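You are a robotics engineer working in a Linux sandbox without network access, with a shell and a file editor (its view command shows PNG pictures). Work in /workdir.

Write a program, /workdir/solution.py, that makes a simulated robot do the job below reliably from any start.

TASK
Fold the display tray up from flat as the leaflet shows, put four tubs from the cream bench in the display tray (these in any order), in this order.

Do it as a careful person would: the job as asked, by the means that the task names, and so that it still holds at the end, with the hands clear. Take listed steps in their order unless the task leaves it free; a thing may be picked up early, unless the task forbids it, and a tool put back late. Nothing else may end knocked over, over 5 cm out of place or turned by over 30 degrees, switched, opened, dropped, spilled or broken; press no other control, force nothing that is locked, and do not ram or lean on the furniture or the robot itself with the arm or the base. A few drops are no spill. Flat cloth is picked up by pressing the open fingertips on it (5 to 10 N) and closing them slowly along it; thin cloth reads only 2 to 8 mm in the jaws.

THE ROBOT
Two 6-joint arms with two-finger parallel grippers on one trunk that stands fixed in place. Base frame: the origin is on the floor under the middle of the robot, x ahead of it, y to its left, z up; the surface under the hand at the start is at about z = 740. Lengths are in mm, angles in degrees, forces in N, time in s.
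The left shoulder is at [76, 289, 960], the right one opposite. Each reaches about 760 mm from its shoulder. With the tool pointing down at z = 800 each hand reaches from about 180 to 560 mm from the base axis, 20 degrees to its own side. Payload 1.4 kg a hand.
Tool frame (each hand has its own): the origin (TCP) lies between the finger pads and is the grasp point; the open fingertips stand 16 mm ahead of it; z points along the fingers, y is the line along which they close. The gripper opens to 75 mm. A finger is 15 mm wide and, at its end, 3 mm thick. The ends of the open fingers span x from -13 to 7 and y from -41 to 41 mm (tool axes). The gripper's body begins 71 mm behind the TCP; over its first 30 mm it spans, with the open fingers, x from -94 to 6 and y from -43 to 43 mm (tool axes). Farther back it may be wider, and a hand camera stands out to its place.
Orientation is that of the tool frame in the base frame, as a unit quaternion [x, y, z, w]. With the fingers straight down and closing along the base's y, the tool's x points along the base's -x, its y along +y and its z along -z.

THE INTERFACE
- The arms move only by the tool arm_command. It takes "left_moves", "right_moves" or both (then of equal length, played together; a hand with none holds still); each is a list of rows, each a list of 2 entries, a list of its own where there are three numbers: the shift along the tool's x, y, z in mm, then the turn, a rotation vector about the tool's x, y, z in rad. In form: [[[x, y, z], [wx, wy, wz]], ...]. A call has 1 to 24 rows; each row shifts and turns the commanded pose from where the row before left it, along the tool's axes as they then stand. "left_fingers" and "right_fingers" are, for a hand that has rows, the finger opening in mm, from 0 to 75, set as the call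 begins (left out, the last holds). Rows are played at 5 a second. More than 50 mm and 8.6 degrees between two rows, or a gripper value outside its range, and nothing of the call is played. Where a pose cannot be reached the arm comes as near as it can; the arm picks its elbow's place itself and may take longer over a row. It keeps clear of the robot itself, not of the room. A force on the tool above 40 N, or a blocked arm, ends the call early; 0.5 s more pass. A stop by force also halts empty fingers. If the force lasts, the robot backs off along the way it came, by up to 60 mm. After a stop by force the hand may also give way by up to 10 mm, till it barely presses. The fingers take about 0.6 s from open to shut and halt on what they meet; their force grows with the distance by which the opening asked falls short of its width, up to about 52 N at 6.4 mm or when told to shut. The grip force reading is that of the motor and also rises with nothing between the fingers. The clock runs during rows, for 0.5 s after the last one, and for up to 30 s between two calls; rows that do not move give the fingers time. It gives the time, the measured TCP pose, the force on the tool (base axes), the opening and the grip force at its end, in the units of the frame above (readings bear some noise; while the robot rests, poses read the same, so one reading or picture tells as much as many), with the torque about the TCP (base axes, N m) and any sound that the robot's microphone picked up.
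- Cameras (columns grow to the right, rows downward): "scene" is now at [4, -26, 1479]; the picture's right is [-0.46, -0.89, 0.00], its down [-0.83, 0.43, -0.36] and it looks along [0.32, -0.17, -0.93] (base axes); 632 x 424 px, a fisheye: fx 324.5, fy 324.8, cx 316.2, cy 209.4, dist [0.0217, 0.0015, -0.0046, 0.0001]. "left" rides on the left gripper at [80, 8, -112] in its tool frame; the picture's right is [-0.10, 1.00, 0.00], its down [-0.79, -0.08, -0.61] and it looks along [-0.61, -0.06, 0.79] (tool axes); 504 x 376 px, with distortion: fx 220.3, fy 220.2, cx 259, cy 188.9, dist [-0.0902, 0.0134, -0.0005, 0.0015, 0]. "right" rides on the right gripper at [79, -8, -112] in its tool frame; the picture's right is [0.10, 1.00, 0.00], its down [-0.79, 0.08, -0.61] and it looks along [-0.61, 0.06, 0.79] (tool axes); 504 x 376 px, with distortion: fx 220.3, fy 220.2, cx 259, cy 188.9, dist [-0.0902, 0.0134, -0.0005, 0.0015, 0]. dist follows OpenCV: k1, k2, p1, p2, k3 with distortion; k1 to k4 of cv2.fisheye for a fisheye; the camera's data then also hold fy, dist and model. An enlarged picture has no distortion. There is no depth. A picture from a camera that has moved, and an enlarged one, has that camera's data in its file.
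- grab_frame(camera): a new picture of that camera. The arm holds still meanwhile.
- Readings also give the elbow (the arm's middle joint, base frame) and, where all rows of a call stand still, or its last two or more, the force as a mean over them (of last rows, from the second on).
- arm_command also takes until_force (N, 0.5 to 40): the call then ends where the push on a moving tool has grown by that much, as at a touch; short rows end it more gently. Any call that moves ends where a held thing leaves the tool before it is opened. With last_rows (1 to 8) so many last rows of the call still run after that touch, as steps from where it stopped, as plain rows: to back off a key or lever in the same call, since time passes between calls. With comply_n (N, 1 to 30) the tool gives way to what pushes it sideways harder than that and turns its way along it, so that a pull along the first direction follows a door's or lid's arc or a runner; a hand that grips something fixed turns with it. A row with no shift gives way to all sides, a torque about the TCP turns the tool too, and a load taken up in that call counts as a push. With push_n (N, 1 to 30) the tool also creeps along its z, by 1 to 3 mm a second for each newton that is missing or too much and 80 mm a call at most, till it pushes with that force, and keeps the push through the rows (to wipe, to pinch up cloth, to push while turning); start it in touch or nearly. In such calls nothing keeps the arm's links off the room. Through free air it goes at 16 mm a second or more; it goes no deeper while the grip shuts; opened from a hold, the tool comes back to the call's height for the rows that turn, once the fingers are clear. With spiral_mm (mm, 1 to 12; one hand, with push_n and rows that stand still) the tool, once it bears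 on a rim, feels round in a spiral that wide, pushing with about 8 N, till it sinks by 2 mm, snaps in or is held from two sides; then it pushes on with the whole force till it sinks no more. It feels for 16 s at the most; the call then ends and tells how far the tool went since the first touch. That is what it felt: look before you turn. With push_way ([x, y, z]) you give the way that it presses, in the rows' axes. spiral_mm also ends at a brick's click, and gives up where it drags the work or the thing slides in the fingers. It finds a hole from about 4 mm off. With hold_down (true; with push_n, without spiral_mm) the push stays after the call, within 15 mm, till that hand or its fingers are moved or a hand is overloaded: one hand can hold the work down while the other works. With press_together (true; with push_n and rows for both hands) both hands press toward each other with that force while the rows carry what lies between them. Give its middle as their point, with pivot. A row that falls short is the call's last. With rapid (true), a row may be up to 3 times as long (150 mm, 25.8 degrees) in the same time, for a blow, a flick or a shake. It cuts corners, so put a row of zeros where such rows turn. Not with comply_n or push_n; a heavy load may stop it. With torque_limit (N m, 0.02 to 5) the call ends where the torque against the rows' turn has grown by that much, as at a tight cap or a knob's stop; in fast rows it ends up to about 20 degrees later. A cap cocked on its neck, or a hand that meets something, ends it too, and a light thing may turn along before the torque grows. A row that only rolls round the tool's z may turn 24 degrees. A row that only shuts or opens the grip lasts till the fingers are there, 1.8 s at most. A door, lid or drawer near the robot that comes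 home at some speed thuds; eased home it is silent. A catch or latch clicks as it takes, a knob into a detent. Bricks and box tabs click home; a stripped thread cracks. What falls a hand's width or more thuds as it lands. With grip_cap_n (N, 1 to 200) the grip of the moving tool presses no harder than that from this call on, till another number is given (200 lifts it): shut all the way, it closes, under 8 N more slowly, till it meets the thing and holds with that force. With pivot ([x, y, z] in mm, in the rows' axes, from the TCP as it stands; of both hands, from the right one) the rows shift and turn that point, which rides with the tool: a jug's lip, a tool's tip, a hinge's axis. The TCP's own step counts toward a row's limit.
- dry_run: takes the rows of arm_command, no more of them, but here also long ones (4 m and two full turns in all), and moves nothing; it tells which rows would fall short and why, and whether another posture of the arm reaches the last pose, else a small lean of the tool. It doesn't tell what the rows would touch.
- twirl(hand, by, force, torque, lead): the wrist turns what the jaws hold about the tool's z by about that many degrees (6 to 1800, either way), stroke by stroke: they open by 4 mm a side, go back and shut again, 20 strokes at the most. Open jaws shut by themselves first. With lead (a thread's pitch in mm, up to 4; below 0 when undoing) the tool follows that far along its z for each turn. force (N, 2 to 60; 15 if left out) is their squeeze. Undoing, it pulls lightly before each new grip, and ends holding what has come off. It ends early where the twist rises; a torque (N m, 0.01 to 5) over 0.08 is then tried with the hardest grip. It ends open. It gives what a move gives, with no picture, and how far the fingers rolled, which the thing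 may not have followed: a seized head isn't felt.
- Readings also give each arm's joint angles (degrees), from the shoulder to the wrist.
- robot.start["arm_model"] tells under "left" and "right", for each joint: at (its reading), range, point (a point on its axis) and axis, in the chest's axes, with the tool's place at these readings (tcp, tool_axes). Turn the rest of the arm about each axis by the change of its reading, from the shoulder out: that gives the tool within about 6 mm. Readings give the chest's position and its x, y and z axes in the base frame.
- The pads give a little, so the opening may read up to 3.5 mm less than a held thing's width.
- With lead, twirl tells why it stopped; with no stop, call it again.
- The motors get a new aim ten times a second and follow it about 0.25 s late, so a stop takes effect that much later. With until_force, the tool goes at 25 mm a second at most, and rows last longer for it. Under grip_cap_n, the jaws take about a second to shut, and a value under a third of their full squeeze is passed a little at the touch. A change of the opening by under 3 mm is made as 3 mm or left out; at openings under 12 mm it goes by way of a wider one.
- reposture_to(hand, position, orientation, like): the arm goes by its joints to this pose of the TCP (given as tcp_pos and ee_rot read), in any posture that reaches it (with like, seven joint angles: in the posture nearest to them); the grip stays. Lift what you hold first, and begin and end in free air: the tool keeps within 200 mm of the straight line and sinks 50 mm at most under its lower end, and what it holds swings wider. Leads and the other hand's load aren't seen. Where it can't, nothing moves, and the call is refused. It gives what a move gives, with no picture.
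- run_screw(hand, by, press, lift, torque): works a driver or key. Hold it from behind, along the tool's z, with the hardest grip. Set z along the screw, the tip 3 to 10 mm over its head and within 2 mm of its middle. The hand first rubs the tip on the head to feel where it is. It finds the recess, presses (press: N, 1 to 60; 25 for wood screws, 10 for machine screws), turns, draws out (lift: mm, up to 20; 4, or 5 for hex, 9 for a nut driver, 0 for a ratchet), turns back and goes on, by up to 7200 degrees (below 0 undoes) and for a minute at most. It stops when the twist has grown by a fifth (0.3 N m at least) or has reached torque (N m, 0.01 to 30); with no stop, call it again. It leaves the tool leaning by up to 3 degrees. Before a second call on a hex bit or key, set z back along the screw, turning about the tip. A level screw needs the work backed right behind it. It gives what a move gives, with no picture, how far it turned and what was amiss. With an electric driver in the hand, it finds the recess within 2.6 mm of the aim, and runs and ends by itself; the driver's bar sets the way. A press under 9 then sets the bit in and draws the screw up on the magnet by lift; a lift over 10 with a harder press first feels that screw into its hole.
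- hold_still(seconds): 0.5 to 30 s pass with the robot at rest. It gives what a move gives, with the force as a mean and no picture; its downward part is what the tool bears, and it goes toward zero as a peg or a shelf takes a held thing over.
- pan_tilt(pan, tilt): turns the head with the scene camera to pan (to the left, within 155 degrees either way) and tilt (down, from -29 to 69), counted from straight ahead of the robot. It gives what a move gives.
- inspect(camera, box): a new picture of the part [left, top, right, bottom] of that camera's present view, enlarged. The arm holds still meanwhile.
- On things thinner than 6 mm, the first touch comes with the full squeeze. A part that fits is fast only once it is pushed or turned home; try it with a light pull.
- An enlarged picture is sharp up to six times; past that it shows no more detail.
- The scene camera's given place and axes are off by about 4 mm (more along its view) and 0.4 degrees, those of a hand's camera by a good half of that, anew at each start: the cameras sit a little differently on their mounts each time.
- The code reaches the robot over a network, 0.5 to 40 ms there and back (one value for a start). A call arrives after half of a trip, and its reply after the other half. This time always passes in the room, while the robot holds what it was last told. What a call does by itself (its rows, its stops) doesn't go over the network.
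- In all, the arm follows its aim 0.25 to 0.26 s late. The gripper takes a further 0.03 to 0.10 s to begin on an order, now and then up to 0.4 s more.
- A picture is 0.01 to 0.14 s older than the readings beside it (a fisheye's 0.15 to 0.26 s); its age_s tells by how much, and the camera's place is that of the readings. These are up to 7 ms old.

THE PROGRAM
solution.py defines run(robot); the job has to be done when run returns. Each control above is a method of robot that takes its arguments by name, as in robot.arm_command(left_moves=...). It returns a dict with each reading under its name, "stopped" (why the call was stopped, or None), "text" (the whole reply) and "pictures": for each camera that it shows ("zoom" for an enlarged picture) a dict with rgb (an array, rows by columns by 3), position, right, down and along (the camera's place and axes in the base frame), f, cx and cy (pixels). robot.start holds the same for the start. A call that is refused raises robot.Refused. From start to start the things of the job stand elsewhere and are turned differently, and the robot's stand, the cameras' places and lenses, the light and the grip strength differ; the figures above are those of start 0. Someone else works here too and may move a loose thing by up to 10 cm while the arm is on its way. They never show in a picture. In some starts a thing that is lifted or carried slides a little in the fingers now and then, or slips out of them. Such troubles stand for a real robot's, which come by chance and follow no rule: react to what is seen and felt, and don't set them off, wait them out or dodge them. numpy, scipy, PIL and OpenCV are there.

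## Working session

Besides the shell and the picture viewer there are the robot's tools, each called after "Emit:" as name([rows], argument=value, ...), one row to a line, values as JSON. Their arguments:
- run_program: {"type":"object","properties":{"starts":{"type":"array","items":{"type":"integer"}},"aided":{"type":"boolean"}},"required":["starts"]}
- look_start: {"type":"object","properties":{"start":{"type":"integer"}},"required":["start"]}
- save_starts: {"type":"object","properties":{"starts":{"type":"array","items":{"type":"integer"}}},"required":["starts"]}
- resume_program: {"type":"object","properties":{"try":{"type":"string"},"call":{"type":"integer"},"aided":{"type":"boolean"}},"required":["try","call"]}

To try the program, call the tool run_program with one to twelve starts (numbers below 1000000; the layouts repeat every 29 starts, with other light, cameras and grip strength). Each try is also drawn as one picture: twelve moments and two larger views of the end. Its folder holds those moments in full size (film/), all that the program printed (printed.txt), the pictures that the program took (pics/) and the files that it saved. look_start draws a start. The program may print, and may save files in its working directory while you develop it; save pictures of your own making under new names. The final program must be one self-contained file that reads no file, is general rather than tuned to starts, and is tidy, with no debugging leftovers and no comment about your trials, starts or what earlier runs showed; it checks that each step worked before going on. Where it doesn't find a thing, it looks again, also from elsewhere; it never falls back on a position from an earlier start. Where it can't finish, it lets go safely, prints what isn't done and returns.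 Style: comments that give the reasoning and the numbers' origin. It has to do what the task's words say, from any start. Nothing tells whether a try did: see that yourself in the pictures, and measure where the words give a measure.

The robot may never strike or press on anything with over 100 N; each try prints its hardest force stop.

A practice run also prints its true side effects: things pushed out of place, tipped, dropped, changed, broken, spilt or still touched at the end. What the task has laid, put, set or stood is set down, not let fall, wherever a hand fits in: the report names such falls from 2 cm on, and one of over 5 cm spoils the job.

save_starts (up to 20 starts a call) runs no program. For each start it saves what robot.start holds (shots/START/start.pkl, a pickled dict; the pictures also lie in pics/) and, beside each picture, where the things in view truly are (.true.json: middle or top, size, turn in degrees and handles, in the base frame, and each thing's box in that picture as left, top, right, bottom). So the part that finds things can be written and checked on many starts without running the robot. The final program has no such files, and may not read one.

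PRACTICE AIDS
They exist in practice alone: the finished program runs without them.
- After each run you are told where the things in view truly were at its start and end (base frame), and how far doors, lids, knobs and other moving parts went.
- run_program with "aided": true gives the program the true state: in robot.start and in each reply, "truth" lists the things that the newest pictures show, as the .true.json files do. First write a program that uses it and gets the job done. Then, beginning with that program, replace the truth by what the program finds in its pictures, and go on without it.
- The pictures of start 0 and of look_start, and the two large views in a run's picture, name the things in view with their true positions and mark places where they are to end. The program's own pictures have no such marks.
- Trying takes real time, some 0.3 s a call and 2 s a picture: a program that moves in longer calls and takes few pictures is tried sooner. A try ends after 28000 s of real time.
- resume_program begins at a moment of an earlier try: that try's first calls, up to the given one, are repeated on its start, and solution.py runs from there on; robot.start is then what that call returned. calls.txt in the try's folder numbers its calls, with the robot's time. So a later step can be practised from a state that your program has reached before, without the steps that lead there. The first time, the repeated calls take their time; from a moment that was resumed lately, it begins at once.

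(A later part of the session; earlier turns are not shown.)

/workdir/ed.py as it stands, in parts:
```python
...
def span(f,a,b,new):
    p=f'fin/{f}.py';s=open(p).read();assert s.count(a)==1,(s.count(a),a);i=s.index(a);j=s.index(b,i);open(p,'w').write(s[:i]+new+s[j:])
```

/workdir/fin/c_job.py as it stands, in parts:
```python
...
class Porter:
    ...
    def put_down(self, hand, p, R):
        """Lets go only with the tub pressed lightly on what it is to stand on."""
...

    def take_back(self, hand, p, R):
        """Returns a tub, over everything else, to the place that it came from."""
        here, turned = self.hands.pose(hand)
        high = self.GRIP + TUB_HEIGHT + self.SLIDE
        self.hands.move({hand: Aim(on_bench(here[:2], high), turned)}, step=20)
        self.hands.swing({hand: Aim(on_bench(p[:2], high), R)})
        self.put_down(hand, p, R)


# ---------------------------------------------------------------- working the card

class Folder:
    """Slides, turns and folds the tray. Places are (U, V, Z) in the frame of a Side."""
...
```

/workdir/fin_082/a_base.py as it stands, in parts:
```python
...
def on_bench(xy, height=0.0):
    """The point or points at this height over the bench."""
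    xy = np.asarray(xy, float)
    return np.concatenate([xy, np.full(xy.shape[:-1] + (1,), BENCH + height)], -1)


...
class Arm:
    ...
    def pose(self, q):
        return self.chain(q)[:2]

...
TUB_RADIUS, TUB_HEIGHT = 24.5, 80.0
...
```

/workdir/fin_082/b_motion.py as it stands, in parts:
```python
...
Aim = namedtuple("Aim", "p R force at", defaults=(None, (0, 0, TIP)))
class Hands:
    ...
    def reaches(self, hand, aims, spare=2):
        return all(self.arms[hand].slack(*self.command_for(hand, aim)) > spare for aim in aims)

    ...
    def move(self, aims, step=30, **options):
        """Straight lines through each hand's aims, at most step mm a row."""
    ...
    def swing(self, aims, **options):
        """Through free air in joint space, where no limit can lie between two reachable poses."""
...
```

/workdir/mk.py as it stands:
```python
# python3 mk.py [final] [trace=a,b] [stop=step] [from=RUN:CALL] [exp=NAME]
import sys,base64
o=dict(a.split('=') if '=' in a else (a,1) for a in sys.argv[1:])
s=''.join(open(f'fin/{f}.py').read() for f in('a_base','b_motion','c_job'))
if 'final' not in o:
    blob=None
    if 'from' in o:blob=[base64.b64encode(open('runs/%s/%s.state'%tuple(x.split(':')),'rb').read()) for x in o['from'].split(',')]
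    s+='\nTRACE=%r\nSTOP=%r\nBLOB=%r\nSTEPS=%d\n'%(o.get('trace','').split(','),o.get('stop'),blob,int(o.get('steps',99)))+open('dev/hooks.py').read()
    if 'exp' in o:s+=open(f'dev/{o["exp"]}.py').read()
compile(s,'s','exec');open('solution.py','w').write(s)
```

```bash
cd /workdir; python3 - <<'E'
from ed import *
span('c_job','    def take_back(self','\n\n# ---------------------------------------------------------------- working the card','''    def take_back(self, hand, p, R):
        """Returns a tub to where it came from, over everything else if the arm reaches so high."""
        def over(p, R):
            heights = self.GRIP + np.arange(TUB_HEIGHT + self.SLIDE, 20, -10)
            aims = [Aim(on_bench(p[:2], height), R) for height in heights]
            return next((aim for aim in aims if self.hands.reaches(hand, [aim])), aims[-1])

        self.hands.move({hand: over(*self.hands.pose(hand))}, step=20)
        self.hands.swing({hand: over(p, R)})
        self.put_down(hand, p, R)
''')
E
sed -n '/    def take_back/,/^class Folder/p' fin/c_job.py; python3 mk.py final; time python3 t4.py 12 | cut -c1-400
```

```text
    def take_back(self, hand, p, R):
        """Returns a tub to where it came from, over everything else if the arm reaches so high."""
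        def over(p, R):
            heights = self.GRIP + np.arange(TUB_HEIGHT + self.SLIDE, 20, -10)
            aims = [Aim(on_bench(p[:2], height), R) for height in heights]
            return next((aim for aim in aims if self.hands.reaches(hand, [aim])), aims[-1])

        self.hands.move({hand: over(*self.hands.pose(hand))}, step=20)
        self.hands.swing({hand: over(p, R)})
        self.put_down(hand, p, R)


# ---------------------------------------------------------------- working the card

class Folder:
2 36
('runs/077_start30003/38.state', 0, True, 4, 4, [('l', [299.0, 45.0], [250.0, 230.0]), ('l', [360.0, 322.0], [360.0, 390.0]), ('r', [622.0, -154.0], [640.0, -210.0]), ('r', [522.0, -193.0], [630.0, -330.0]), ('r', [640.0, -210.0], [508.0, -6.0]), ('r', [250.0, 230.0], [506.0, 66.0]), ('l', [360.0, 390.0], [434.0, 64.0]), ('r', [630.0, -330.0], [436.0, -8.0])], None, 0.6335911750793457)
432 432 [ 60 191 107  61  13] [  0   0   0   0 432] [0.5 0.8 1.3]
real	2m0.100s
user	3m56.969s
sys	0m0.224s
```

```bash
cd /workdir; python3 mk.py
```

```text
(no output)
```

Emit:
run_program(starts=[30023,30025,30026,30027,30028,30029,30030,30031,30032,30033,30034,30035])

```text
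start 30023: the program ran to its end; ended at 603 s after 409 calls; force stops 3, the hardest at 40 N; side effects: none; picture: runs/085_start30023/film.png
truly, at the start (base frame, mm): display tray middle [368.0, -29.0, 741.0], turned -99.0 degrees; tub middle [289.0, -279.0, 780.0], turned -121.0 degrees; display tray inside top [371.0, -30.0, 743.0], turned -99.0 degrees; tub middle [495.0, -346.0, 780.0], turned -50.0 degrees; tub middle [410.0, 278.0, 780.0], turned -86.0 degrees; tub middle [298.0, 280.0, 780.0], turned -54.0 degrees; display tray left front ear middle [283.0, 107.0, 741.0], turned to 0.0 degrees (shut 90.0, open 0.0); display tray left inner wall middle [393.0, 136.0, 741.0], turned to 0.0 degrees (shut 90.0, open 0.0); display tray left wall top middle [389.0, 109.0, 741.0], turned to 0.0 degrees (shut 90.0, open 0.0); display tray left outer wall middle [385.0, 82.0, 741.0], turned to 0.0 degrees (shut 90.0, open 0.0); display tray right wall top middle [346.0, -167.0, 741.0], turned to 0.0 degrees (shut 90.0, open 0.0); display tray right inner wall middle [342.0, -194.0, 741.0], turned to 0.0 degrees (shut 90.0, open 0.0); display tray right front ear middle [246.0, -133.0, 741.0], turned to 0.0 degrees (shut 90.0, open 0.0); display tray right outer wall middle [350.0, -140.0, 741.0], turned to 0.0 degrees (shut 90.0, open 0.0); display tray front wall middle [263.0, -13.0, 741.0], turned to 0.0 degrees (shut 90.0, open 0.0); display tray left back ear middle [489.0, 75.0, 741.0], turned to 0.0 degrees (shut 90.0, open 0.0)
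truly, at the end (base frame, mm): display tray middle [426.0, 75.0, 741.0], turned 92.0 degrees; tub middle [392.0, 35.0, 783.0], turned -122.0 degrees; display tray inside top [422.0, 75.0, 743.0], turned 92.0 degrees; tub middle [459.0, 107.0, 783.0], turned -106.0 degrees; tub middle [459.0, 40.0, 783.0], turned -97.0 degrees; tub middle [386.0, 105.0, 783.0], turned -22.0 degrees; display tray right back ear middle [378.0, 159.0, 765.0], turned to 89.7 degrees (shut 90.0, open 0.0); display tray right wall top middle [423.0, 160.0, 789.0], turned to 92.5 degrees (shut 90.0, open 0.0); display tray right outer wall middle [423.0, 163.0, 766.0], turned to 89.4 degrees (shut 90.0, open 0.0); display tray right inner wall middle [423.0, 156.0, 766.0], turned to 86.7 degrees (shut 90.0, open 0.0); display tray back wall middle [344.0, 72.0, 766.0], turned to 89.4 degrees (shut 90.0, open 0.0)
truly, parts that move: display tray left front ear turns from 90 (shut) to 0 (open) degrees: 0 at the start, -77.9 to 164.9 on the way, 89.6 at the end; display tray left inner wall turns from 90 (shut) to 0 (open) degrees: 0 at the start, -1.4 to 110.6 on the way, 88.2 at the end; display tray left wall top turns from 90 (shut) to 0 (open) degrees: 0 at the start, -1.6 to 99.5 on the way, 90.9 at the end; display tray left outer wall turns from 90 (shut) to 0 (open) degrees: 0 at the start, -0.1 to 92.8 on the way, 89.4 at the end; display tray right wall top turns from 90 (shut) to 0 (open) degrees: 0 at the start, 0 to 99.9 on the way, 92.5 at the end; display tray right inner wall turns from 90 (shut) to 0 (open) degrees: 0 at the start, 0 to 110.1 on the way, 86.7 at the end; display tray right front ear turns from 90 (shut) to 0 (open) degrees: 0 at the start, -77.9 to 160.8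 on the way, 89.7 at the end; display tray right outer wall turns from 90 (shut) to 0 (open) degrees: 0 at the start, 0 to 90.5 on the way, 89.4 at the end
survey was interrupted: refused: row 1 steps farther than a row can; nothing moved
Done: the tray is folded and locked, and the four tubs stand in it.

start 30025: the program ran to its end; ended at 614 s after 411 calls; force stops 0; side effects: none; picture: runs/085_start30025/film.png
truly, at the start (base frame, mm): display tray middle [474.0, -71.0, 741.0], turned -91.0 degrees; tub middle [500.0, -453.0, 780.0], turned -55.0 degrees; display tray inside top [478.0, -71.0, 743.0], turned -91.0 degrees; tub middle [509.0, 251.0, 780.0], turned -120.0 degrees; tub middle [405.0, 200.0, 780.0], turned -88.0 degrees; tub middle [389.0, -304.0, 780.0], turned -128.0 degrees; display tray right front ear middle [367.0, -190.0, 741.0], turned to 0.0 degrees (shut 90.0, open 0.0); display tray right inner wall middle [470.0, -238.0, 741.0], turned to 0.0 degrees (shut 90.0, open 0.0); display tray right wall top middle [471.0, -211.0, 741.0], turned to 0.0 degrees (shut 90.0, open 0.0); display tray right outer wall middle [472.0, -184.0, 741.0], turned to 0.0 degrees (shut 90.0, open 0.0); display tray front wall middle [368.0, -69.0, 741.0], turned to 0.0 degrees (shut 90.0, open 0.0); display tray left front ear middle [372.0, 53.0, 741.0], turned to 0.0 degrees (shut 90.0, open 0.0); display tray left outer wall middle [476.0, 41.0, 741.0], turned to 0.0 degrees (shut 90.0, open 0.0); display tray right back ear middle [576.0, -195.0, 741.0], turned to 0.0 degrees (shut 90.0, open 0.0); display tray left wall top middle [477.0, 69.0, 741.0], turned to 0.0 degrees (shut 90.0, open 0.0); display tray left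 inner wall middle [478.0, 96.0, 741.0], turned to 0.0 degrees (shut 90.0, open 0.0)
truly, at the end (base frame, mm): display tray middle [431.0, -13.0, 741.0], turned -90.0 degrees; tub middle [463.0, -48.0, 783.0], turned -100.0 degrees; display tray inside top [435.0, -13.0, 743.0], turned -90.0 degrees; tub middle [466.0, 28.0, 783.0], turned -158.0 degrees; tub middle [396.0, 25.0, 783.0], turned -114.0 degrees; tub middle [384.0, -50.0, 783.0], turned 1.0 degrees; display tray right front ear middle [386.0, -98.0, 765.0], turned to 89.7 degrees (shut 90.0, open 0.0); display tray left front ear middle [385.0, 72.0, 765.0], turned to 89.7 degrees (shut 90.0, open 0.0); display tray right wall top middle [431.0, -98.0, 790.0], turned to 84.1 degrees (shut 90.0, open 0.0); display tray left wall top middle [431.0, 72.0, 790.0], turned to 88.2 degrees (shut 90.0, open 0.0)
truly, parts that move: display tray right front ear turns from 90 (shut) to 0 (open) degrees: 0 at the start, -77.8 to 159.6 on the way, 89.7 at the end; display tray right inner wall turns from 90 (shut) to 0 (open) degrees: 0 at the start, 0 to 113.3 on the way, 95 at the end; display tray right wall top turns from 90 (shut) to 0 (open) degrees: 0 at the start, -0.2 to 99.8 on the way, 84.1 at the end; display tray right outer wall turns from 90 (shut) to 0 (open) degrees: 0 at the start, 0 to 92.5 on the way, 89.4 at the end; display tray front wall turns from 90 (shut) to 0 (open) degrees: 0 at the start, -0.1 to 160.9 on the way, 89.4 at the end; display tray left front ear turns from 90 (shut) to 0 (open) degrees: 0 at the start, -77.5 to 161.9 on the way, 89.7 at the end; display tray left outer wall turns from 90 (shut) to 0 (open) degrees: 0 at the start, 0 to 90.5 on the way, 89.4 at the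 end; display tray right back ear turns from 90 (shut) to 0 (open) degrees: 0 at the start, -78.7 to 159.2 on the way, 89.7 at the end
Done: the tray is folded and locked, and the four tubs stand in it.

start 30026: the program ran to its end; ended at 558 s after 366 calls; force stops 0; side effects: none; picture: runs/085_start30026/film.png
truly, at the start (base frame, mm): display tray middle [484.0, 18.0, 741.0], turned 117.0 degrees; tub middle [261.0, -139.0, 780.0], turned -84.0 degrees; display tray inside top [480.0, 16.0, 743.0], turned 117.0 degrees; tub middle [302.0, 222.0, 780.0], turned -64.0 degrees; tub middle [351.0, -181.0, 780.0], turned -115.0 degrees; tub middle [445.0, 367.0, 780.0], turned -82.0 degrees; display tray back wall middle [390.0, -30.0, 741.0], turned to 0.0 degrees (shut 90.0, open 0.0); display tray left back ear middle [447.0, -138.0, 741.0], turned to 0.0 degrees (shut 90.0, open 0.0); display tray right back ear middle [335.0, 78.0, 741.0], turned to 0.0 degrees (shut 90.0, open 0.0); display tray right inner wall middle [407.0, 166.0, 741.0], turned to 0.0 degrees (shut 90.0, open 0.0); display tray right wall top middle [419.0, 143.0, 741.0], turned to 0.0 degrees (shut 90.0, open 0.0); display tray right outer wall middle [432.0, 118.0, 741.0], turned to 0.0 degrees (shut 90.0, open 0.0); display tray left outer wall middle [535.0, -82.0, 741.0], turned to 0.0 degrees (shut 90.0, open 0.0); display tray left wall top middle [548.0, -106.0, 741.0], turned to 0.0 degrees (shut 90.0, open 0.0); display tray left inner wall middle [560.0, -130.0, 741.0], turned to 0.0 degrees (shut 90.0, open 0.0); display tray right front ear middle [521.0, 174.0, 741.0], turned to 0.0 degrees (shut 90.0, open 0.0)
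truly, at the end (base frame, mm): display tray middle [444.0, -2.0, 741.0], turned -89.0 degrees; tub middle [477.0, 33.0, 783.0], turned -89.0 degrees; display tray inside top [448.0, -1.0, 743.0], turned -89.0 degrees; tub middle [482.0, -40.0, 783.0], turned -118.0 degrees; tub middle [406.0, -36.0, 783.0], turned -83.0 degrees; tub middle [408.0, 36.0, 783.0], turned -99.0 degrees; display tray right front ear middle [401.0, -88.0, 765.0], turned to 89.7 degrees (shut 90.0, open 0.0); display tray right wall top middle [446.0, -87.0, 790.0], turned to 89.8 degrees (shut 90.0, open 0.0); display tray left front ear middle [397.0, 82.0, 765.0], turned to 89.7 degrees (shut 90.0, open 0.0)
truly, parts that move: display tray back wall turns from 90 (shut) to 0 (open) degrees: 0 at the start, -0.1 to 161.2 on the way, 89.4 at the end; display tray left back ear turns from 90 (shut) to 0 (open) degrees: 0 at the start, -78.7 to 167.1 on the way, 89.7 at the end; display tray right back ear turns from 90 (shut) to 0 (open) degrees: 0 at the start, -78.9 to 160.8 on the way, 89.6 at the end; display tray right inner wall turns from 90 (shut) to 0 (open) degrees: 0 at the start, 0 to 111.4 on the way, 89.4 at the end; display tray right wall top turns from 90 (shut) to 0 (open) degrees: 0 at the start, 0 to 99.3 on the way, 89.8 at the end; display tray right outer wall turns from 90 (shut) to 0 (open) degrees: 0 at the start, 0 to 92.6 on the way, 89.4 at the end; display tray left outer wall turns from 90 (shut) to 0 (open) degrees: 0 at the start, 0 to 90.5 on the way, 89.4 at the end; display tray left wall top turns from 90 (shut) to 0 (open) degrees: 0 at the start, 0 to 99.9 on the way, 88.5 at the end
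Done: the tray is folded and locked, and the four tubs stand in it.

start 30027: the program ran to its end; ended at 576 s after 373 calls; force stops 0; side effects: none; picture: runs/085_start30027/film.png
truly, at the start (base frame, mm): display tray middle [518.0, 43.0, 741.0], turned 71.0 degrees; tub middle [495.0, -245.0, 780.0], turned -111.0 degrees; display tray inside top [514.0, 44.0, 743.0], turned 71.0 degrees; tub middle [591.0, -223.0, 780.0], turned -115.0 degrees; tub middle [418.0, 356.0, 780.0], turned -115.0 degrees; tub middle [535.0, 342.0, 780.0], turned -84.0 degrees; display tray left inner wall middle [465.0, -115.0, 741.0], turned to 0.0 degrees (shut 90.0, open 0.0)
truly, at the end (base frame, mm): display tray middle [480.0, -5.0, 741.0], turned 92.0 degrees; tub middle [512.0, -43.0, 783.0], turned -86.0 degrees; display tray inside top [476.0, -5.0, 743.0], turned 92.0 degrees; tub middle [442.0, -42.0, 783.0], turned -143.0 degrees; tub middle [509.0, 36.0, 783.0], turned -170.0 degrees; tub middle [442.0, 33.0, 783.0], turned -110.0 degrees; display tray left back ear middle [437.0, -91.0, 765.0], turned to 89.7 degrees (shut 90.0, open 0.0); display tray left wall top middle [483.0, -90.0, 790.0], turned to 89.7 degrees (shut 90.0, open 0.0)
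truly, parts that move: display tray left inner wall turns from 90 (shut) to 0 (open) degrees: 0 at the start, 0 to 110.9 on the way, 89.4 at the end; display tray right back ear turns from 90 (shut) to 0 (open) degrees: 0 at the start, -78.7 to 161.1 on the way, 89.7 at the end; display tray left outer wall turns from 90 (shut) to 0 (open) degrees: 0 at the start, 0 to 92.1 on the way, 89.4 at the end; display tray left wall top turns from 90 (shut) to 0 (open) degrees: 0 at the start, 0 to 99.2 on the way, 89.7 at the end; display tray left back ear turns from 90 (shut) to 0 (open) degrees: 0 at the start, -78.7 to 160.5 on the way, 89.7 at the end; display tray back wall turns from 90 (shut) to 0 (open) degrees: 0 at the start, -0.1 to 161.2 on the way, 89.4 at the end; display tray left front ear turns from 90 (shut) to 0 (open) degrees: 0 at the start, -77.1 to 161.2 on the way, 89.6 at the end; display tray front wall turns from 90 (shut) to 0 (open) degrees: 0 at the start, -0.1 to 160.7 on the way, 89.4 at the end
Done: the tray is folded and locked, and the four tubs stand in it.

start 30028: the program ran to its end; ended at 587 s after 384 calls; force stops 0; side effects: none; picture: runs/085_start30028/film.png
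truly, at the start (base frame, mm): display tray middle [453.0, 43.0, 741.0], turned 87.0 degrees; tub middle [577.0, 321.0, 780.0], turned -74.0 degrees; display tray inside top [449.0, 43.0, 743.0], turned 87.0 degrees; tub middle [313.0, -179.0, 780.0], turned -107.0 degrees; tub middle [364.0, -347.0, 780.0], turned -69.0 degrees; tub middle [377.0, 340.0, 780.0], turned -93.0 degrees; display tray right back ear middle [355.0, 170.0, 741.0], turned to 0.0 degrees (shut 90.0, open 0.0); display tray right wall top middle [460.0, 183.0, 741.0], turned to 0.0 degrees (shut 90.0, open 0.0); display tray right inner wall middle [461.0, 210.0, 741.0], turned to 0.0 degrees (shut 90.0, open 0.0); display tray right outer wall middle [458.0, 156.0, 741.0], turned to 0.0 degrees (shut 90.0, open 0.0); display tray back wall middle [347.0, 49.0, 741.0], turned to 0.0 degrees (shut 90.0, open 0.0); display tray left back ear middle [342.0, -73.0, 741.0], turned to 0.0 degrees (shut 90.0, open 0.0); display tray left inner wall middle [444.0, -123.0, 741.0], turned to 0.0 degrees (shut 90.0, open 0.0); display tray left wall top middle [445.0, -96.0, 741.0], turned to 0.0 degrees (shut 90.0, open 0.0); display tray left outer wall middle [447.0, -69.0, 741.0], turned to 0.0 degrees (shut 90.0, open 0.0); display tray right front ear middle [563.0, 159.0, 741.0], turned to 0.0 degrees (shut 90.0, open 0.0)
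truly, at the end (base frame, mm): display tray middle [436.0, 2.0, 741.0], turned -91.0 degrees; tub middle [401.0, 36.0, 783.0], turned -109.0 degrees; display tray inside top [440.0, 1.0, 743.0], turned -91.0 degrees; tub middle [464.0, -29.0, 783.0], turned -126.0 degrees; tub middle [467.0, 39.0, 783.0], turned -164.0 degrees; tub middle [400.0, -36.0, 783.0], turned -54.0 degrees; display tray left front ear middle [392.0, 87.0, 765.0], turned to 89.7 degrees (shut 90.0, open 0.0); display tray left wall top middle [437.0, 87.0, 790.0], turned to 89.6 degrees (shut 90.0, open 0.0); display tray right front ear middle [390.0, -83.0, 765.0], turned to 89.7 degrees (shut 90.0, open 0.0); display tray left outer wall middle [437.0, 90.0, 766.0], turned to 89.4 degrees (shut 90.0, open 0.0); display tray right wall top middle [435.0, -84.0, 790.0], turned to 88.4 degrees (shut 90.0, open 0.0); display tray left inner wall middle [437.0, 83.0, 766.0], turned to 89.6 degrees (shut 90.0, open 0.0)
truly, parts that move: display tray right back ear turns from 90 (shut) to 0 (open) degrees: 0 at the start, -78.3 to 163.9 on the way, 89.6 at the end; display tray right wall top turns from 90 (shut) to 0 (open) degrees: 0 at the start, -1.3 to 99.4 on the way, 88.4 at the end; display tray right inner wall turns from 90 (shut) to 0 (open) degrees: 0 at the start, -0.9 to 113.9 on the way, 90.8 at the end; display tray right outer wall turns from 90 (shut) to 0 (open) degrees: 0 at the start, 0 to 92.5 on the way, 89.4 at the end; display tray back wall turns from 90 (shut) to 0 (open) degrees: 0 at the start, -0.1 to 161.1 on the way, 89.4 at the end; display tray left back ear turns from 90 (shut) to 0 (open) degrees: 0 at the start, -78.4 to 161.3 on the way, 89.7 at the end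; display tray left inner wall turns from 90 (shut) to 0 (open) degrees: 0 at the start, 0 to 109.9 on the way, 89.6 at the end; display tray left wall top turns from 90 (shut) to 0 (open) degrees: 0 at the start, -0.2 to 100 on the way, 89.6 at the end
Done: the tray is folded and locked, and the four tubs stand in it.

start 30029: the program ran to its end; ended at 607 s after 401 calls; force stops 1, the hardest at 40 N; side effects: none; picture: runs/085_start30029/film.png
truly, at the start (base frame, mm): display tray middle [444.0, 29.0, 741.0], turned 95.0 degrees; tub middle [372.0, 295.0, 780.0], turned -91.0 degrees; display tray inside top [440.0, 28.0, 743.0], turned 95.0 degrees; tub middle [352.0, -309.0, 780.0], turned -106.0 degrees; tub middle [566.0, 321.0, 780.0], turned -130.0 degrees; tub middle [571.0, -208.0, 780.0], turned -108.0 degrees; display tray left back ear middle [349.0, -101.0, 741.0], turned to 0.0 degrees (shut 90.0, open 0.0); display tray right back ear middle [330.0, 141.0, 741.0], turned to 0.0 degrees (shut 90.0, open 0.0); display tray left wall top middle [455.0, -111.0, 741.0], turned to 0.0 degrees (shut 90.0, open 0.0); display tray left inner wall middle [457.0, -138.0, 741.0], turned to 0.0 degrees (shut 90.0, open 0.0); display tray left outer wall middle [452.0, -84.0, 741.0], turned to 0.0 degrees (shut 90.0, open 0.0); display tray back wall middle [338.0, 20.0, 741.0], turned to 0.0 degrees (shut 90.0, open 0.0); display tray right outer wall middle [435.0, 141.0, 741.0], turned to 0.0 degrees (shut 90.0, open 0.0); display tray right wall top middle [433.0, 168.0, 741.0], turned to 0.0 degrees (shut 90.0, open 0.0); display tray right inner wall middle [430.0, 195.0, 741.0], turned to 0.0 degrees (shut 90.0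, open 0.0); display tray left front ear middle [557.0, -84.0, 741.0], turned to 0.0 degrees (shut 90.0, open 0.0)
truly, at the end (base frame, mm): display tray middle [442.0, -9.0, 741.0], turned -88.0 degrees; tub middle [476.0, -44.0, 783.0], turned -88.0 degrees; display tray inside top [446.0, -9.0, 743.0], turned -88.0 degrees; tub middle [404.0, -42.0, 783.0], turned -115.0 degrees; tub middle [403.0, 26.0, 783.0], turned -141.0 degrees; tub middle [468.0, 23.0, 783.0], turned -63.0 degrees; display tray right front ear middle [400.0, -96.0, 765.0], turned to 89.7 degrees (shut 90.0, open 0.0); display tray right wall top middle [445.0, -94.0, 789.0], turned to 94.4 degrees (shut 90.0, open 0.0); display tray left front ear middle [393.0, 74.0, 765.0], turned to 89.7 degrees (shut 90.0, open 0.0); display tray right outer wall middle [445.0, -98.0, 766.0], turned to 89.4 degrees (shut 90.0, open 0.0)
truly, parts that move: display tray left back ear turns from 90 (shut) to 0 (open) degrees: 0 at the start, -78.7 to 172 on the way, 89.7 at the end; display tray right back ear turns from 90 (shut) to 0 (open) degrees: 0 at the start, -78.7 to 161.8 on the way, 89.6 at the end; display tray left wall top turns from 90 (shut) to 0 (open) degrees: 0 at the start, -0.5 to 99.9 on the way, 89.2 at the end; display tray left inner wall turns from 90 (shut) to 0 (open) degrees: 0 at the start, -1.6 to 110 on the way, 89.9 at the end; display tray left outer wall turns from 90 (shut) to 0 (open) degrees: 0 at the start, 0 to 90.5 on the way, 89.4 at the end; display tray back wall turns from 90 (shut) to 0 (open) degrees: 0 at the start, -0.1 to 161.1 on the way, 89.3 at the end; display tray right outer wall turns from 90 (shut) to 0 (open) degrees: 0 at the start, 0 to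 92.5 on the way, 89.4 at the end; display tray right wall top turns from 90 (shut) to 0 (open) degrees: 0 at the start, 0 to 99.3 on the way, 94.4 at the end
drag was interrupted: stopped in row 3 (left hand): the force on the tool passed its limit at 40 N (the readings are from after the stop); the commanded pose is now the measured one
Done: the tray is folded and locked, and the four tubs stand in it.

start 30030: the program ran to its end; ended at 573 s after 373 calls; force stops 0; side effects: none; picture: runs/085_start30030/film.png
truly, at the start (base frame, mm): display tray middle [403.0, -2.0, 741.0], turned 68.0 degrees; tub middle [292.0, 317.0, 780.0], turned -66.0 degrees; display tray inside top [399.0, 0.0, 743.0], turned 68.0 degrees; tub middle [468.0, -287.0, 780.0], turned -93.0 degrees; tub middle [276.0, -301.0, 780.0], turned -72.0 degrees; tub middle [265.0, 232.0, 780.0], turned -94.0 degrees; display tray right back ear middle [352.0, 150.0, 741.0], turned to 0.0 degrees (shut 90.0, open 0.0); display tray right wall top middle [456.0, 128.0, 741.0], turned to 0.0 degrees (shut 90.0, open 0.0); display tray right inner wall middle [466.0, 153.0, 741.0], turned to 0.0 degrees (shut 90.0, open 0.0); display tray right outer wall middle [445.0, 102.0, 741.0], turned to 0.0 degrees (shut 90.0, open 0.0); display tray back wall middle [305.0, 39.0, 741.0], turned to 0.0 degrees (shut 90.0, open 0.0); display tray left inner wall middle [339.0, -156.0, 741.0], turned to 0.0 degrees (shut 90.0, open 0.0); display tray left wall top middle [349.0, -131.0, 741.0], turned to 0.0 degrees (shut 90.0, open 0.0); display tray left outer wall middle [360.0, -106.0, 741.0], turned to 0.0 degrees (shut 90.0, open 0.0); display tray left back ear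 middle [260.0, -74.0, 741.0], turned to 0.0 degrees (shut 90.0, open 0.0); display tray right front ear middle [545.0, 71.0, 741.0], turned to 0.0 degrees (shut 90.0, open 0.0)
truly, at the end (base frame, mm): display tray middle [432.0, 65.0, 741.0], turned -90.0 degrees; tub middle [396.0, 102.0, 783.0], turned -56.0 degrees; display tray inside top [436.0, 65.0, 743.0], turned -90.0 degrees; tub middle [466.0, 102.0, 783.0], turned -149.0 degrees; tub middle [460.0, 27.0, 783.0], turned -56.0 degrees; tub middle [397.0, 24.0, 783.0], turned -69.0 degrees; display tray left front ear middle [387.0, 150.0, 765.0], turned to 89.7 degrees (shut 90.0, open 0.0); display tray left wall top middle [432.0, 150.0, 789.0], turned to 94.6 degrees (shut 90.0, open 0.0); display tray left outer wall middle [432.0, 154.0, 766.0], turned to 89.4 degrees (shut 90.0, open 0.0); display tray left inner wall middle [432.0, 147.0, 765.0], turned to 84.6 degrees (shut 90.0, open 0.0); display tray front wall middle [351.0, 65.0, 766.0], turned to 89.4 degrees (shut 90.0, open 0.0)
truly, parts that move: display tray right back ear turns from 90 (shut) to 0 (open) degrees: 0 at the start, -78.6 to 163 on the way, 89.7 at the end; display tray right wall top turns from 90 (shut) to 0 (open) degrees: 0 at the start, -0.6 to 99.2 on the way, 90.9 at the end; display tray right inner wall turns from 90 (shut) to 0 (open) degrees: 0 at the start, -0.7 to 113.2 on the way, 88.3 at the end; display tray right outer wall turns from 90 (shut) to 0 (open) degrees: 0 at the start, -0.1 to 91.5 on the way, 89.4 at the end; display tray back wall turns from 90 (shut) to 0 (open) degrees: 0 at the start, -0.1 to 161.1 on the way, 89.4 at the end; display tray left inner wall turns from 90 (shut) to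 0 (open) degrees: 0 at the start, 0 to 109.6 on the way, 84.6 at the end; display tray left wall top turns from 90 (shut) to 0 (open) degrees: 0 at the start, 0 to 99.9 on the way, 94.6 at the end; display tray left outer wall turns from 90 (shut) to 0 (open) degrees: 0 at the start, 0 to 90.5 on the way, 89.4 at the end
Done: the tray is folded and locked, and the four tubs stand in it.

start 30031: the program ran to its end; ended at 611 s after 409 calls; force stops 0; side effects: none; picture: runs/085_start30031/film.png
truly, at the start (base frame, mm): display tray middle [449.0, 111.0, 741.0], turned -131.0 degrees; tub middle [423.0, -136.0, 780.0], turned -86.0 degrees; display tray inside top [452.0, 109.0, 743.0], turned -131.0 degrees; tub middle [281.0, 324.0, 780.0], turned -67.0 degrees; tub middle [293.0, -137.0, 780.0], turned -87.0 degrees; tub middle [502.0, 355.0, 780.0], turned -97.0 degrees; display tray right inner wall middle [341.0, -15.0, 741.0], turned to 0.0 degrees (shut 90.0, open 0.0); display tray right wall top middle [358.0, 5.0, 741.0], turned to 0.0 degrees (shut 90.0, open 0.0); display tray right outer wall middle [376.0, 26.0, 741.0], turned to 0.0 degrees (shut 90.0, open 0.0); display tray right front ear middle [291.0, 87.0, 741.0], turned to 0.0 degrees (shut 90.0, open 0.0); display tray right back ear middle [449.0, -49.0, 741.0], turned to 0.0 degrees (shut 90.0, open 0.0); display tray front wall middle [369.0, 180.0, 741.0], turned to 0.0 degrees (shut 90.0, open 0.0); display tray back wall middle [530.0, 43.0, 741.0], turned to 0.0 degrees (shut 90.0, open 0.0); display tray left outer wall middle [523.0, 197.0, 741.0], turned to 0.0 degrees (shut 90.0, open 0.0); display tray left front ear middle [449.0, 272.0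, 741.0], turned to 0.0 degrees (shut 90.0, open 0.0); display tray left wall top middle [540.0, 218.0, 741.0], turned to 0.0 degrees (shut 90.0, open 0.0)
truly, at the end (base frame, mm): display tray middle [417.0, 53.0, 741.0], turned 89.0 degrees; tub middle [381.0, 18.0, 783.0], turned -106.0 degrees; display tray inside top [413.0, 53.0, 743.0], turned 89.0 degrees; tub middle [450.0, 90.0, 783.0], turned 175.0 degrees; tub middle [448.0, 18.0, 783.0], turned -120.0 degrees; tub middle [386.0, 90.0, 783.0], turned -89.0 degrees; display tray right back ear middle [373.0, 139.0, 765.0], turned to 89.7 degrees (shut 90.0, open 0.0); display tray right wall top middle [419.0, 138.0, 790.0], turned to 84.6 degrees (shut 90.0, open 0.0); display tray right outer wall middle [419.0, 141.0, 766.0], turned to 89.4 degrees (shut 90.0, open 0.0); display tray right inner wall middle [419.0, 134.0, 767.0], turned to 94.5 degrees (shut 90.0, open 0.0)
truly, parts that move: display tray right inner wall turns from 90 (shut) to 0 (open) degrees: 0 at the start, 0 to 110.5 on the way, 94.5 at the end; display tray right wall top turns from 90 (shut) to 0 (open) degrees: 0 at the start, 0 to 99.9 on the way, 84.6 at the end; display tray right outer wall turns from 90 (shut) to 0 (open) degrees: 0 at the start, 0 to 90.5 on the way, 89.4 at the end; display tray right front ear turns from 90 (shut) to 0 (open) degrees: 0 at the start, -78.8 to 157.9 on the way, 89.7 at the end; display tray right back ear turns from 90 (shut) to 0 (open) degrees: 0 at the start, -78.5 to 158.3 on the way, 89.7 at the end; display tray front wall turns from 90 (shut) to 0 (open) degrees: 0 at the start, -0.1 to 161.2 on the way, 89.4 at the end; display tray back wall turns from 90 (shut) to 0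 (open) degrees: 0 at the start, -0.1 to 161.1 on the way, 89.4 at the end; display tray left outer wall turns from 90 (shut) to 0 (open) degrees: 0 at the start, 0 to 91.8 on the way, 89.4 at the end
fold_end was interrupted: the edge of the card does not come up
Done: the tray is folded and locked, and the four tubs stand in it.

start 30032: the program ran to its end; ended at 820 s after 514 calls; force stops 4, the hardest at 44 N; side effects: none; picture: runs/085_start30032/film.png
truly, at the start (base frame, mm): display tray middle [516.0, 101.0, 741.0], turned 123.0 degrees; tub middle [523.0, -199.0, 780.0], turned -52.0 degrees; display tray inside top [512.0, 99.0, 743.0], turned 123.0 degrees; tub middle [625.0, -159.0, 780.0], turned -12.0 degrees; tub middle [301.0, 40.0, 780.0], turned -56.0 degrees; tub middle [361.0, 317.0, 780.0], turned -43.0 degrees; display tray back wall middle [427.0, 43.0, 741.0], turned to 0.0 degrees (shut 90.0, open 0.0); display tray left back ear middle [495.0, -58.0, 741.0], turned to 0.0 degrees (shut 90.0, open 0.0); display tray right back ear middle [362.0, 146.0, 741.0], turned to 0.0 degrees (shut 90.0, open 0.0); display tray right inner wall middle [424.0, 241.0, 741.0], turned to 0.0 degrees (shut 90.0, open 0.0); display tray right wall top middle [439.0, 218.0, 741.0], turned to 0.0 degrees (shut 90.0, open 0.0); display tray right outer wall middle [454.0, 195.0, 741.0], turned to 0.0 degrees (shut 90.0, open 0.0); display tray left outer wall middle [577.0, 7.0, 741.0], turned to 0.0 degrees (shut 90.0, open 0.0); display tray left wall top middle [592.0, -16.0, 741.0], turned to 0.0 degrees (shut 90.0, open 0.0); display tray left inner wall middle [607.0, -39.0, 741.0], turned to 0.0 degrees (shut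 90.0, open 0.0); display tray right front ear middle [537.0, 260.0, 741.0], turned to 0.0 degrees (shut 90.0, open 0.0)
truly, at the end (base frame, mm): display tray middle [489.0, 44.0, 741.0], turned 88.0 degrees; tub middle [520.0, 70.0, 783.0], turned -65.0 degrees; display tray inside top [485.0, 44.0, 743.0], turned 88.0 degrees; tub middle [454.0, 79.0, 783.0], turned -67.0 degrees; tub middle [514.0, 13.0, 783.0], turned 8.0 degrees; tub middle [432.0, 14.0, 783.0], turned -83.0 degrees; display tray right back ear middle [447.0, 131.0, 765.0], turned to 89.7 degrees (shut 90.0, open 0.0); display tray right wall top middle [492.0, 129.0, 789.0], turned to 92.1 degrees (shut 90.0, open 0.0); display tray right outer wall middle [492.0, 133.0, 766.0], turned to 89.4 degrees (shut 90.0, open 0.0)
truly, parts that move: display tray back wall turns from 90 (shut) to 0 (open) degrees: 0 at the start, -0.1 to 161 on the way, 89.4 at the end; display tray left back ear turns from 90 (shut) to 0 (open) degrees: 0 at the start, -78.1 to 170.6 on the way, 89.7 at the end; display tray right back ear turns from 90 (shut) to 0 (open) degrees: 0 at the start, -78.1 to 160 on the way, 89.7 at the end; display tray right inner wall turns from 90 (shut) to 0 (open) degrees: 0 at the start, -0.1 to 109.8 on the way, 87.1 at the end; display tray right wall top turns from 90 (shut) to 0 (open) degrees: 0 at the start, 0 to 100 on the way, 92.1 at the end; display tray right outer wall turns from 90 (shut) to 0 (open) degrees: 0 at the start, 0 to 90.5 on the way, 89.4 at the end; display tray left outer wall turns from 90 (shut) to 0 (open) degrees: 0 at the start, 0 to 90.5 on the way, 89.4 at the end; display tray left wall top turns from 90 (shut) to 0 (open) degrees: 0 at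 the start, -1.6 to 99.1 on the way, 88.9 at the end
fold_side was interrupted: stopped in row 21 (left hand): the force on the tool passed its limit at 40 N (the readings are from after the stop); the commanded pose is now the measured one
fold_side was interrupted: stopped in row 24 (right hand): the force on the tool passed its limit at 44 N (the readings are from after the stop); the commanded pose is now the measured one
fold_side was interrupted: stopped in row 24 (right hand): the force on the tool passed its limit at 44 N (the readings are from after the stop); the commanded pose is now the measured one
fold_side was interrupted: stopped in row 18 (left hand): the force on the tool passed its limit at 40 N (the readings are from after the stop); the commanded pose is now the measured one
Done: the tray is folded and locked, and the four tubs stand in it.

start 30033: the program ran to its end; ended at 616 s after 403 calls; force stops 1, the hardest at 40 N; side effects: none; picture: runs/085_start30033/film.png
truly, at the start (base frame, mm): display tray middle [467.0, 12.0, 741.0], turned -103.0 degrees; tub middle [565.0, 298.0, 780.0], turned -96.0 degrees; display tray inside top [471.0, 12.0, 743.0], turned -103.0 degrees; tub middle [604.0, -266.0, 780.0], turned -122.0 degrees; tub middle [442.0, 319.0, 780.0], turned -96.0 degrees; tub middle [415.0, -240.0, 780.0], turned -80.0 degrees; display tray left front ear middle [392.0, 154.0, 741.0], turned to 0.0 degrees (shut 90.0, open 0.0); display tray front wall middle [364.0, 36.0, 741.0], turned to 0.0 degrees (shut 90.0, open 0.0); display tray left wall top middle [498.0, 149.0, 741.0], turned to 0.0 degrees (shut 90.0, open 0.0); display tray left outer wall middle [492.0, 122.0, 741.0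], turned to 0.0 degrees (shut 90.0, open 0.0); display tray left inner wall middle [503.0, 175.0, 741.0], turned to 0.0 degrees (shut 90.0, open 0.0); display tray right front ear middle [339.0, -83.0, 741.0], turned to 0.0 degrees (shut 90.0, open 0.0); display tray right wall top middle [437.0, -124.0, 741.0], turned to 0.0 degrees (shut 90.0, open 0.0); display tray right outer wall middle [443.0, -97.0, 741.0], turned to 0.0 degrees (shut 90.0, open 0.0); display tray right inner wall middle [431.0, -150.0, 741.0], turned to 0.0 degrees (shut 90.0, open 0.0); display tray left back ear middle [595.0, 108.0, 741.0], turned to 0.0 degrees (shut 90.0, open 0.0)
truly, at the end (base frame, mm): display tray middle [449.0, -12.0, 741.0], turned -90.0 degrees; tub middle [478.0, 20.0, 783.0], turned -53.0 degrees; display tray inside top [453.0, -12.0, 743.0], turned -90.0 degrees; tub middle [407.0, -42.0, 783.0], turned -120.0 degrees; tub middle [411.0, 25.0, 783.0], turned -60.0 degrees; tub middle [476.0, -53.0, 783.0], turned -86.0 degrees; display tray left front ear middle [404.0, 73.0, 765.0], turned to 89.7 degrees (shut 90.0, open 0.0); display tray right front ear middle [403.0, -97.0, 765.0], turned to 89.7 degrees (shut 90.0, open 0.0); display tray left wall top middle [449.0, 73.0, 789.0], turned to 92.5 degrees (shut 90.0, open 0.0)
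truly, parts that move: display tray left front ear turns from 90 (shut) to 0 (open) degrees: 0 at the start, -78 to 162.6 on the way, 89.7 at the end; display tray front wall turns from 90 (shut) to 0 (open) degrees: 0 at the start, -0.1 to 161 on the way, 89.4 at the end; display tray left wall top turns from 90 (shut) to 0 (open) degrees: 0 at the start, 0 to 99.9 on the way, 92.5 at the end; display tray left outer wall turns from 90 (shut) to 0 (open) degrees: 0 at the start, 0 to 90.5 on the way, 89.4 at the end; display tray left inner wall turns from 90 (shut) to 0 (open) degrees: 0 at the start, 0 to 108.8 on the way, 86.6 at the end; display tray right front ear turns from 90 (shut) to 0 (open) degrees: 0 at the start, -78 to 160.1 on the way, 89.7 at the end; display tray right wall top turns from 90 (shut) to 0 (open) degrees: 0 at the start, -0.1 to 99.8 on the way, 93.1 at the end; display tray right outer wall turns from 90 (shut) to 0 (open) degrees: 0 at the start, 0 to 92.5 on the way, 89.4 at the end
fold_side was interrupted: stopped in row 12 (left hand): the force on the tool passed its limit at 40 N (the readings are from after the stop); the commanded pose is now the measured one
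Done: the tray is folded and locked, and the four tubs stand in it.

start 30034: the program ran to its end; ended at 590 s after 378 calls; force stops 0; side effects: none; picture: runs/085_start30034/film.png
truly, at the start (base frame, mm): display tray middle [493.0, 40.0, 741.0], turned 27.0 degrees; tub middle [480.0, 333.0, 780.0], turned -84.0 degrees; display tray inside top [492.0, 44.0, 743.0], turned 27.0 degrees; tub middle [497.0, -309.0, 780.0], turned -120.0 degrees; tub middle [502.0, -178.0, 780.0], turned -120.0 degrees; tub middle [449.0, 216.0, 780.0], turned -63.0 degrees; display tray left inner wall middle [344.0, -35.0, 741.0], turned to 0.0 degrees (shut 90.0, open 0.0); display tray left wall top middle [369.0, -23.0, 741.0], turned to 0.0 degrees (shut 90.0, open 0.0); display tray left front ear middle [432.0, -107.0, 741.0], turned to 0.0 degrees (shut 90.0, open 0.0); display tray left outer wall middle [393.0, -10.0, 741.0], turned to 0.0 degrees (shut 90.0, open 0.0); display tray left back ear middle [338.0, 79.0, 741.0], turned to 0.0 degrees (shut 90.0, open 0.0); display tray back wall middle [446.0, 135.0, 741.0], turned to 0.0 degrees (shut 90.0, open 0.0); display tray front wall middle [541.0, -54.0, 741.0], turned to 0.0 degrees (shut 90.0, open 0.0); display tray right back ear middle [555.0, 188.0, 741.0], turned to 0.0 degrees (shut 90.0, open 0.0); display tray right outer wall middle [594.0, 91.0, 741.0], turned to 0.0 degrees (shut 90.0, open 0.0); display tray right front ear middle [649.0, 2.0, 741.0], turned to 0.0 degrees (shut 90.0, open 0.0)
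truly, at the end (base frame, mm): display tray middle [447.0, -9.0, 741.0], turned 92.0 degrees; tub middle [408.0, -44.0, 783.0], turned -76.0 degrees; display tray inside top [443.0, -10.0, 743.0], turned 92.0 degrees; tub middle [479.0, -47.0, 783.0], turned -93.0 degrees; tub middle [409.0, 24.0, 783.0], turned -96.0 degrees; tub middle [473.0, 21.0, 783.0], turned -71.0 degrees; display tray left back ear middle [405.0, -96.0, 765.0], turned to 89.7 degrees (shut 90.0, open 0.0); display tray left wall top middle [450.0, -95.0, 790.0], turned to 84.8 degrees (shut 90.0, open 0.0); display tray right back ear middle [399.0, 74.0, 765.0], turned to 89.7 degrees (shut 90.0, open 0.0); display tray left outer wall middle [450.0, -98.0, 766.0], turned to 89.4 degrees (shut 90.0, open 0.0)
truly, parts that move: display tray left inner wall turns from 90 (shut) to 0 (open) degrees: 0 at the start, 0 to 111.1 on the way, 94.3 at the end; display tray left wall top turns from 90 (shut) to 0 (open) degrees: 0 at the start, 0 to 99.3 on the way, 84.8 at the end; display tray left front ear turns from 90 (shut) to 0 (open) degrees: 0 at the start, -78.3 to 161.3 on the way, 89.6 at the end; display tray left outer wall turns from 90 (shut) to 0 (open) degrees: 0 at the start, 0 to 92.9 on the way, 89.4 at the end; display tray left back ear turns from 90 (shut) to 0 (open) degrees: 0 at the start, -78.3 to 159.4 on the way, 89.7 at the end; display tray back wall turns from 90 (shut) to 0 (open) degrees: 0 at the start, -0.1 to 161 on the way, 89.4 at the end; display tray front wall turns from 90 (shut) to 0 (open) degrees: 0 at the start, -0.1 to 161.1 on the way, 89.4 at the end; display tray right back ear turns from 90 (shut) to 0 (open) degrees: 0 at the start, -78.3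 to 164.3 on the way, 89.7 at the end
Done: the tray is folded and locked, and the four tubs stand in it.

start 30035: the program ran to its end; ended at 549 s after 363 calls; force stops 0; side effects: none; picture: runs/085_start30035/film.png
truly, at the start (base frame, mm): display tray middle [421.0, 42.0, 741.0], turned -62.0 degrees; tub middle [384.0, 345.0, 780.0], turned -132.0 degrees; display tray inside top [425.0, 44.0, 743.0], turned -62.0 degrees; tub middle [257.0, -255.0, 780.0], turned -92.0 degrees; tub middle [299.0, 269.0, 780.0], turned -64.0 degrees; tub middle [453.0, -345.0, 780.0], turned -52.0 degrees; display tray right front ear middle [386.0, -114.0, 741.0], turned to 0.0 degrees (shut 90.0, open 0.0); display tray left front ear middle [272.0, 101.0, 741.0], turned to 0.0 degrees (shut 90.0, open 0.0); display tray left inner wall middle [343.0, 189.0, 741.0], turned to 0.0 degrees (shut 90.0, open 0.0); display tray left wall top middle [356.0, 166.0, 741.0], turned to 0.0 degrees (shut 90.0, open 0.0); display tray left outer wall middle [368.0, 141.0, 741.0], turned to 0.0 degrees (shut 90.0, open 0.0); display tray front wall middle [328.0, -7.0, 741.0], turned to 0.0 degrees (shut 90.0, open 0.0); display tray right outer wall middle [474.0, -57.0, 741.0], turned to 0.0 degrees (shut 90.0, open 0.0); display tray right wall top middle [486.0, -82.0, 741.0], turned to 0.0 degrees (shut 90.0, open 0.0); display tray left back ear middle [456.0, 198.0, 741.0], turned to 0.0 degrees (shut 90.0, open 0.0); display tray right inner wall middle [499.0, -105.0, 741.0], turned to 0.0 degrees (shut 90.0, open 0.0)
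truly, at the end (base frame, mm): display tray middle [428.0, -11.0, 741.0], turned 92.0 degrees; tub middle [391.0, -43.0, 783.0], turned -84.0 degrees; display tray inside top [424.0, -11.0, 743.0], turned 92.0 degrees; tub middle [464.0, -50.0, 783.0], turned -134.0 degrees; tub middle [459.0, 22.0, 783.0], turned 4.0 degrees; tub middle [390.0, 23.0, 783.0], turned -150.0 degrees; display tray left back ear middle [385.0, -97.0, 765.0], turned to 89.7 degrees (shut 90.0, open 0.0); display tray left wall top middle [430.0, -96.0, 790.0], turned to 85.0 degrees (shut 90.0, open 0.0); display tray right back ear middle [380.0, 73.0, 765.0], turned to 89.7 degrees (shut 90.0, open 0.0); display tray left outer wall middle [430.0, -99.0, 766.0], turned to 89.4 degrees (shut 90.0, open 0.0); display tray right wall top middle [426.0, 74.0, 790.0], turned to 86.5 degrees (shut 90.0, open 0.0); display tray left inner wall middle [430.0, -92.0, 766.0], turned to 94.1 degrees (shut 90.0, open 0.0)
truly, parts that move: display tray right front ear turns from 90 (shut) to 0 (open) degrees: 0 at the start, -78.2 to 167 on the way, 89.7 at the end; display tray left front ear turns from 90 (shut) to 0 (open) degrees: 0 at the start, -78.2 to 160.1 on the way, 89.6 at the end; display tray left inner wall turns from 90 (shut) to 0 (open) degrees: 0 at the start, 0 to 113 on the way, 94.1 at the end; display tray left wall top turns from 90 (shut) to 0 (open) degrees: 0 at the start, 0 to 99.4 on the way, 85 at the end; display tray left outer wall turns from 90 (shut) to 0 (open) degrees: 0 at the start, 0 to 92.9 on the way, 89.4 at the end; display tray front wall turns from 90 (shut) to 0 (open) degrees: 0 at the start, -0.1 to 161.1 on the way, 89.4 at the end; display tray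 right outer wall turns from 90 (shut) to 0 (open) degrees: 0 at the start, -0.6 to 90.5 on the way, 89.4 at the end; display tray right wall top turns from 90 (shut) to 0 (open) degrees: 0 at the start, 0 to 99.8 on the way, 86.5 at the end
Done: the tray is folded and locked, and the four tubs stand in it.
```

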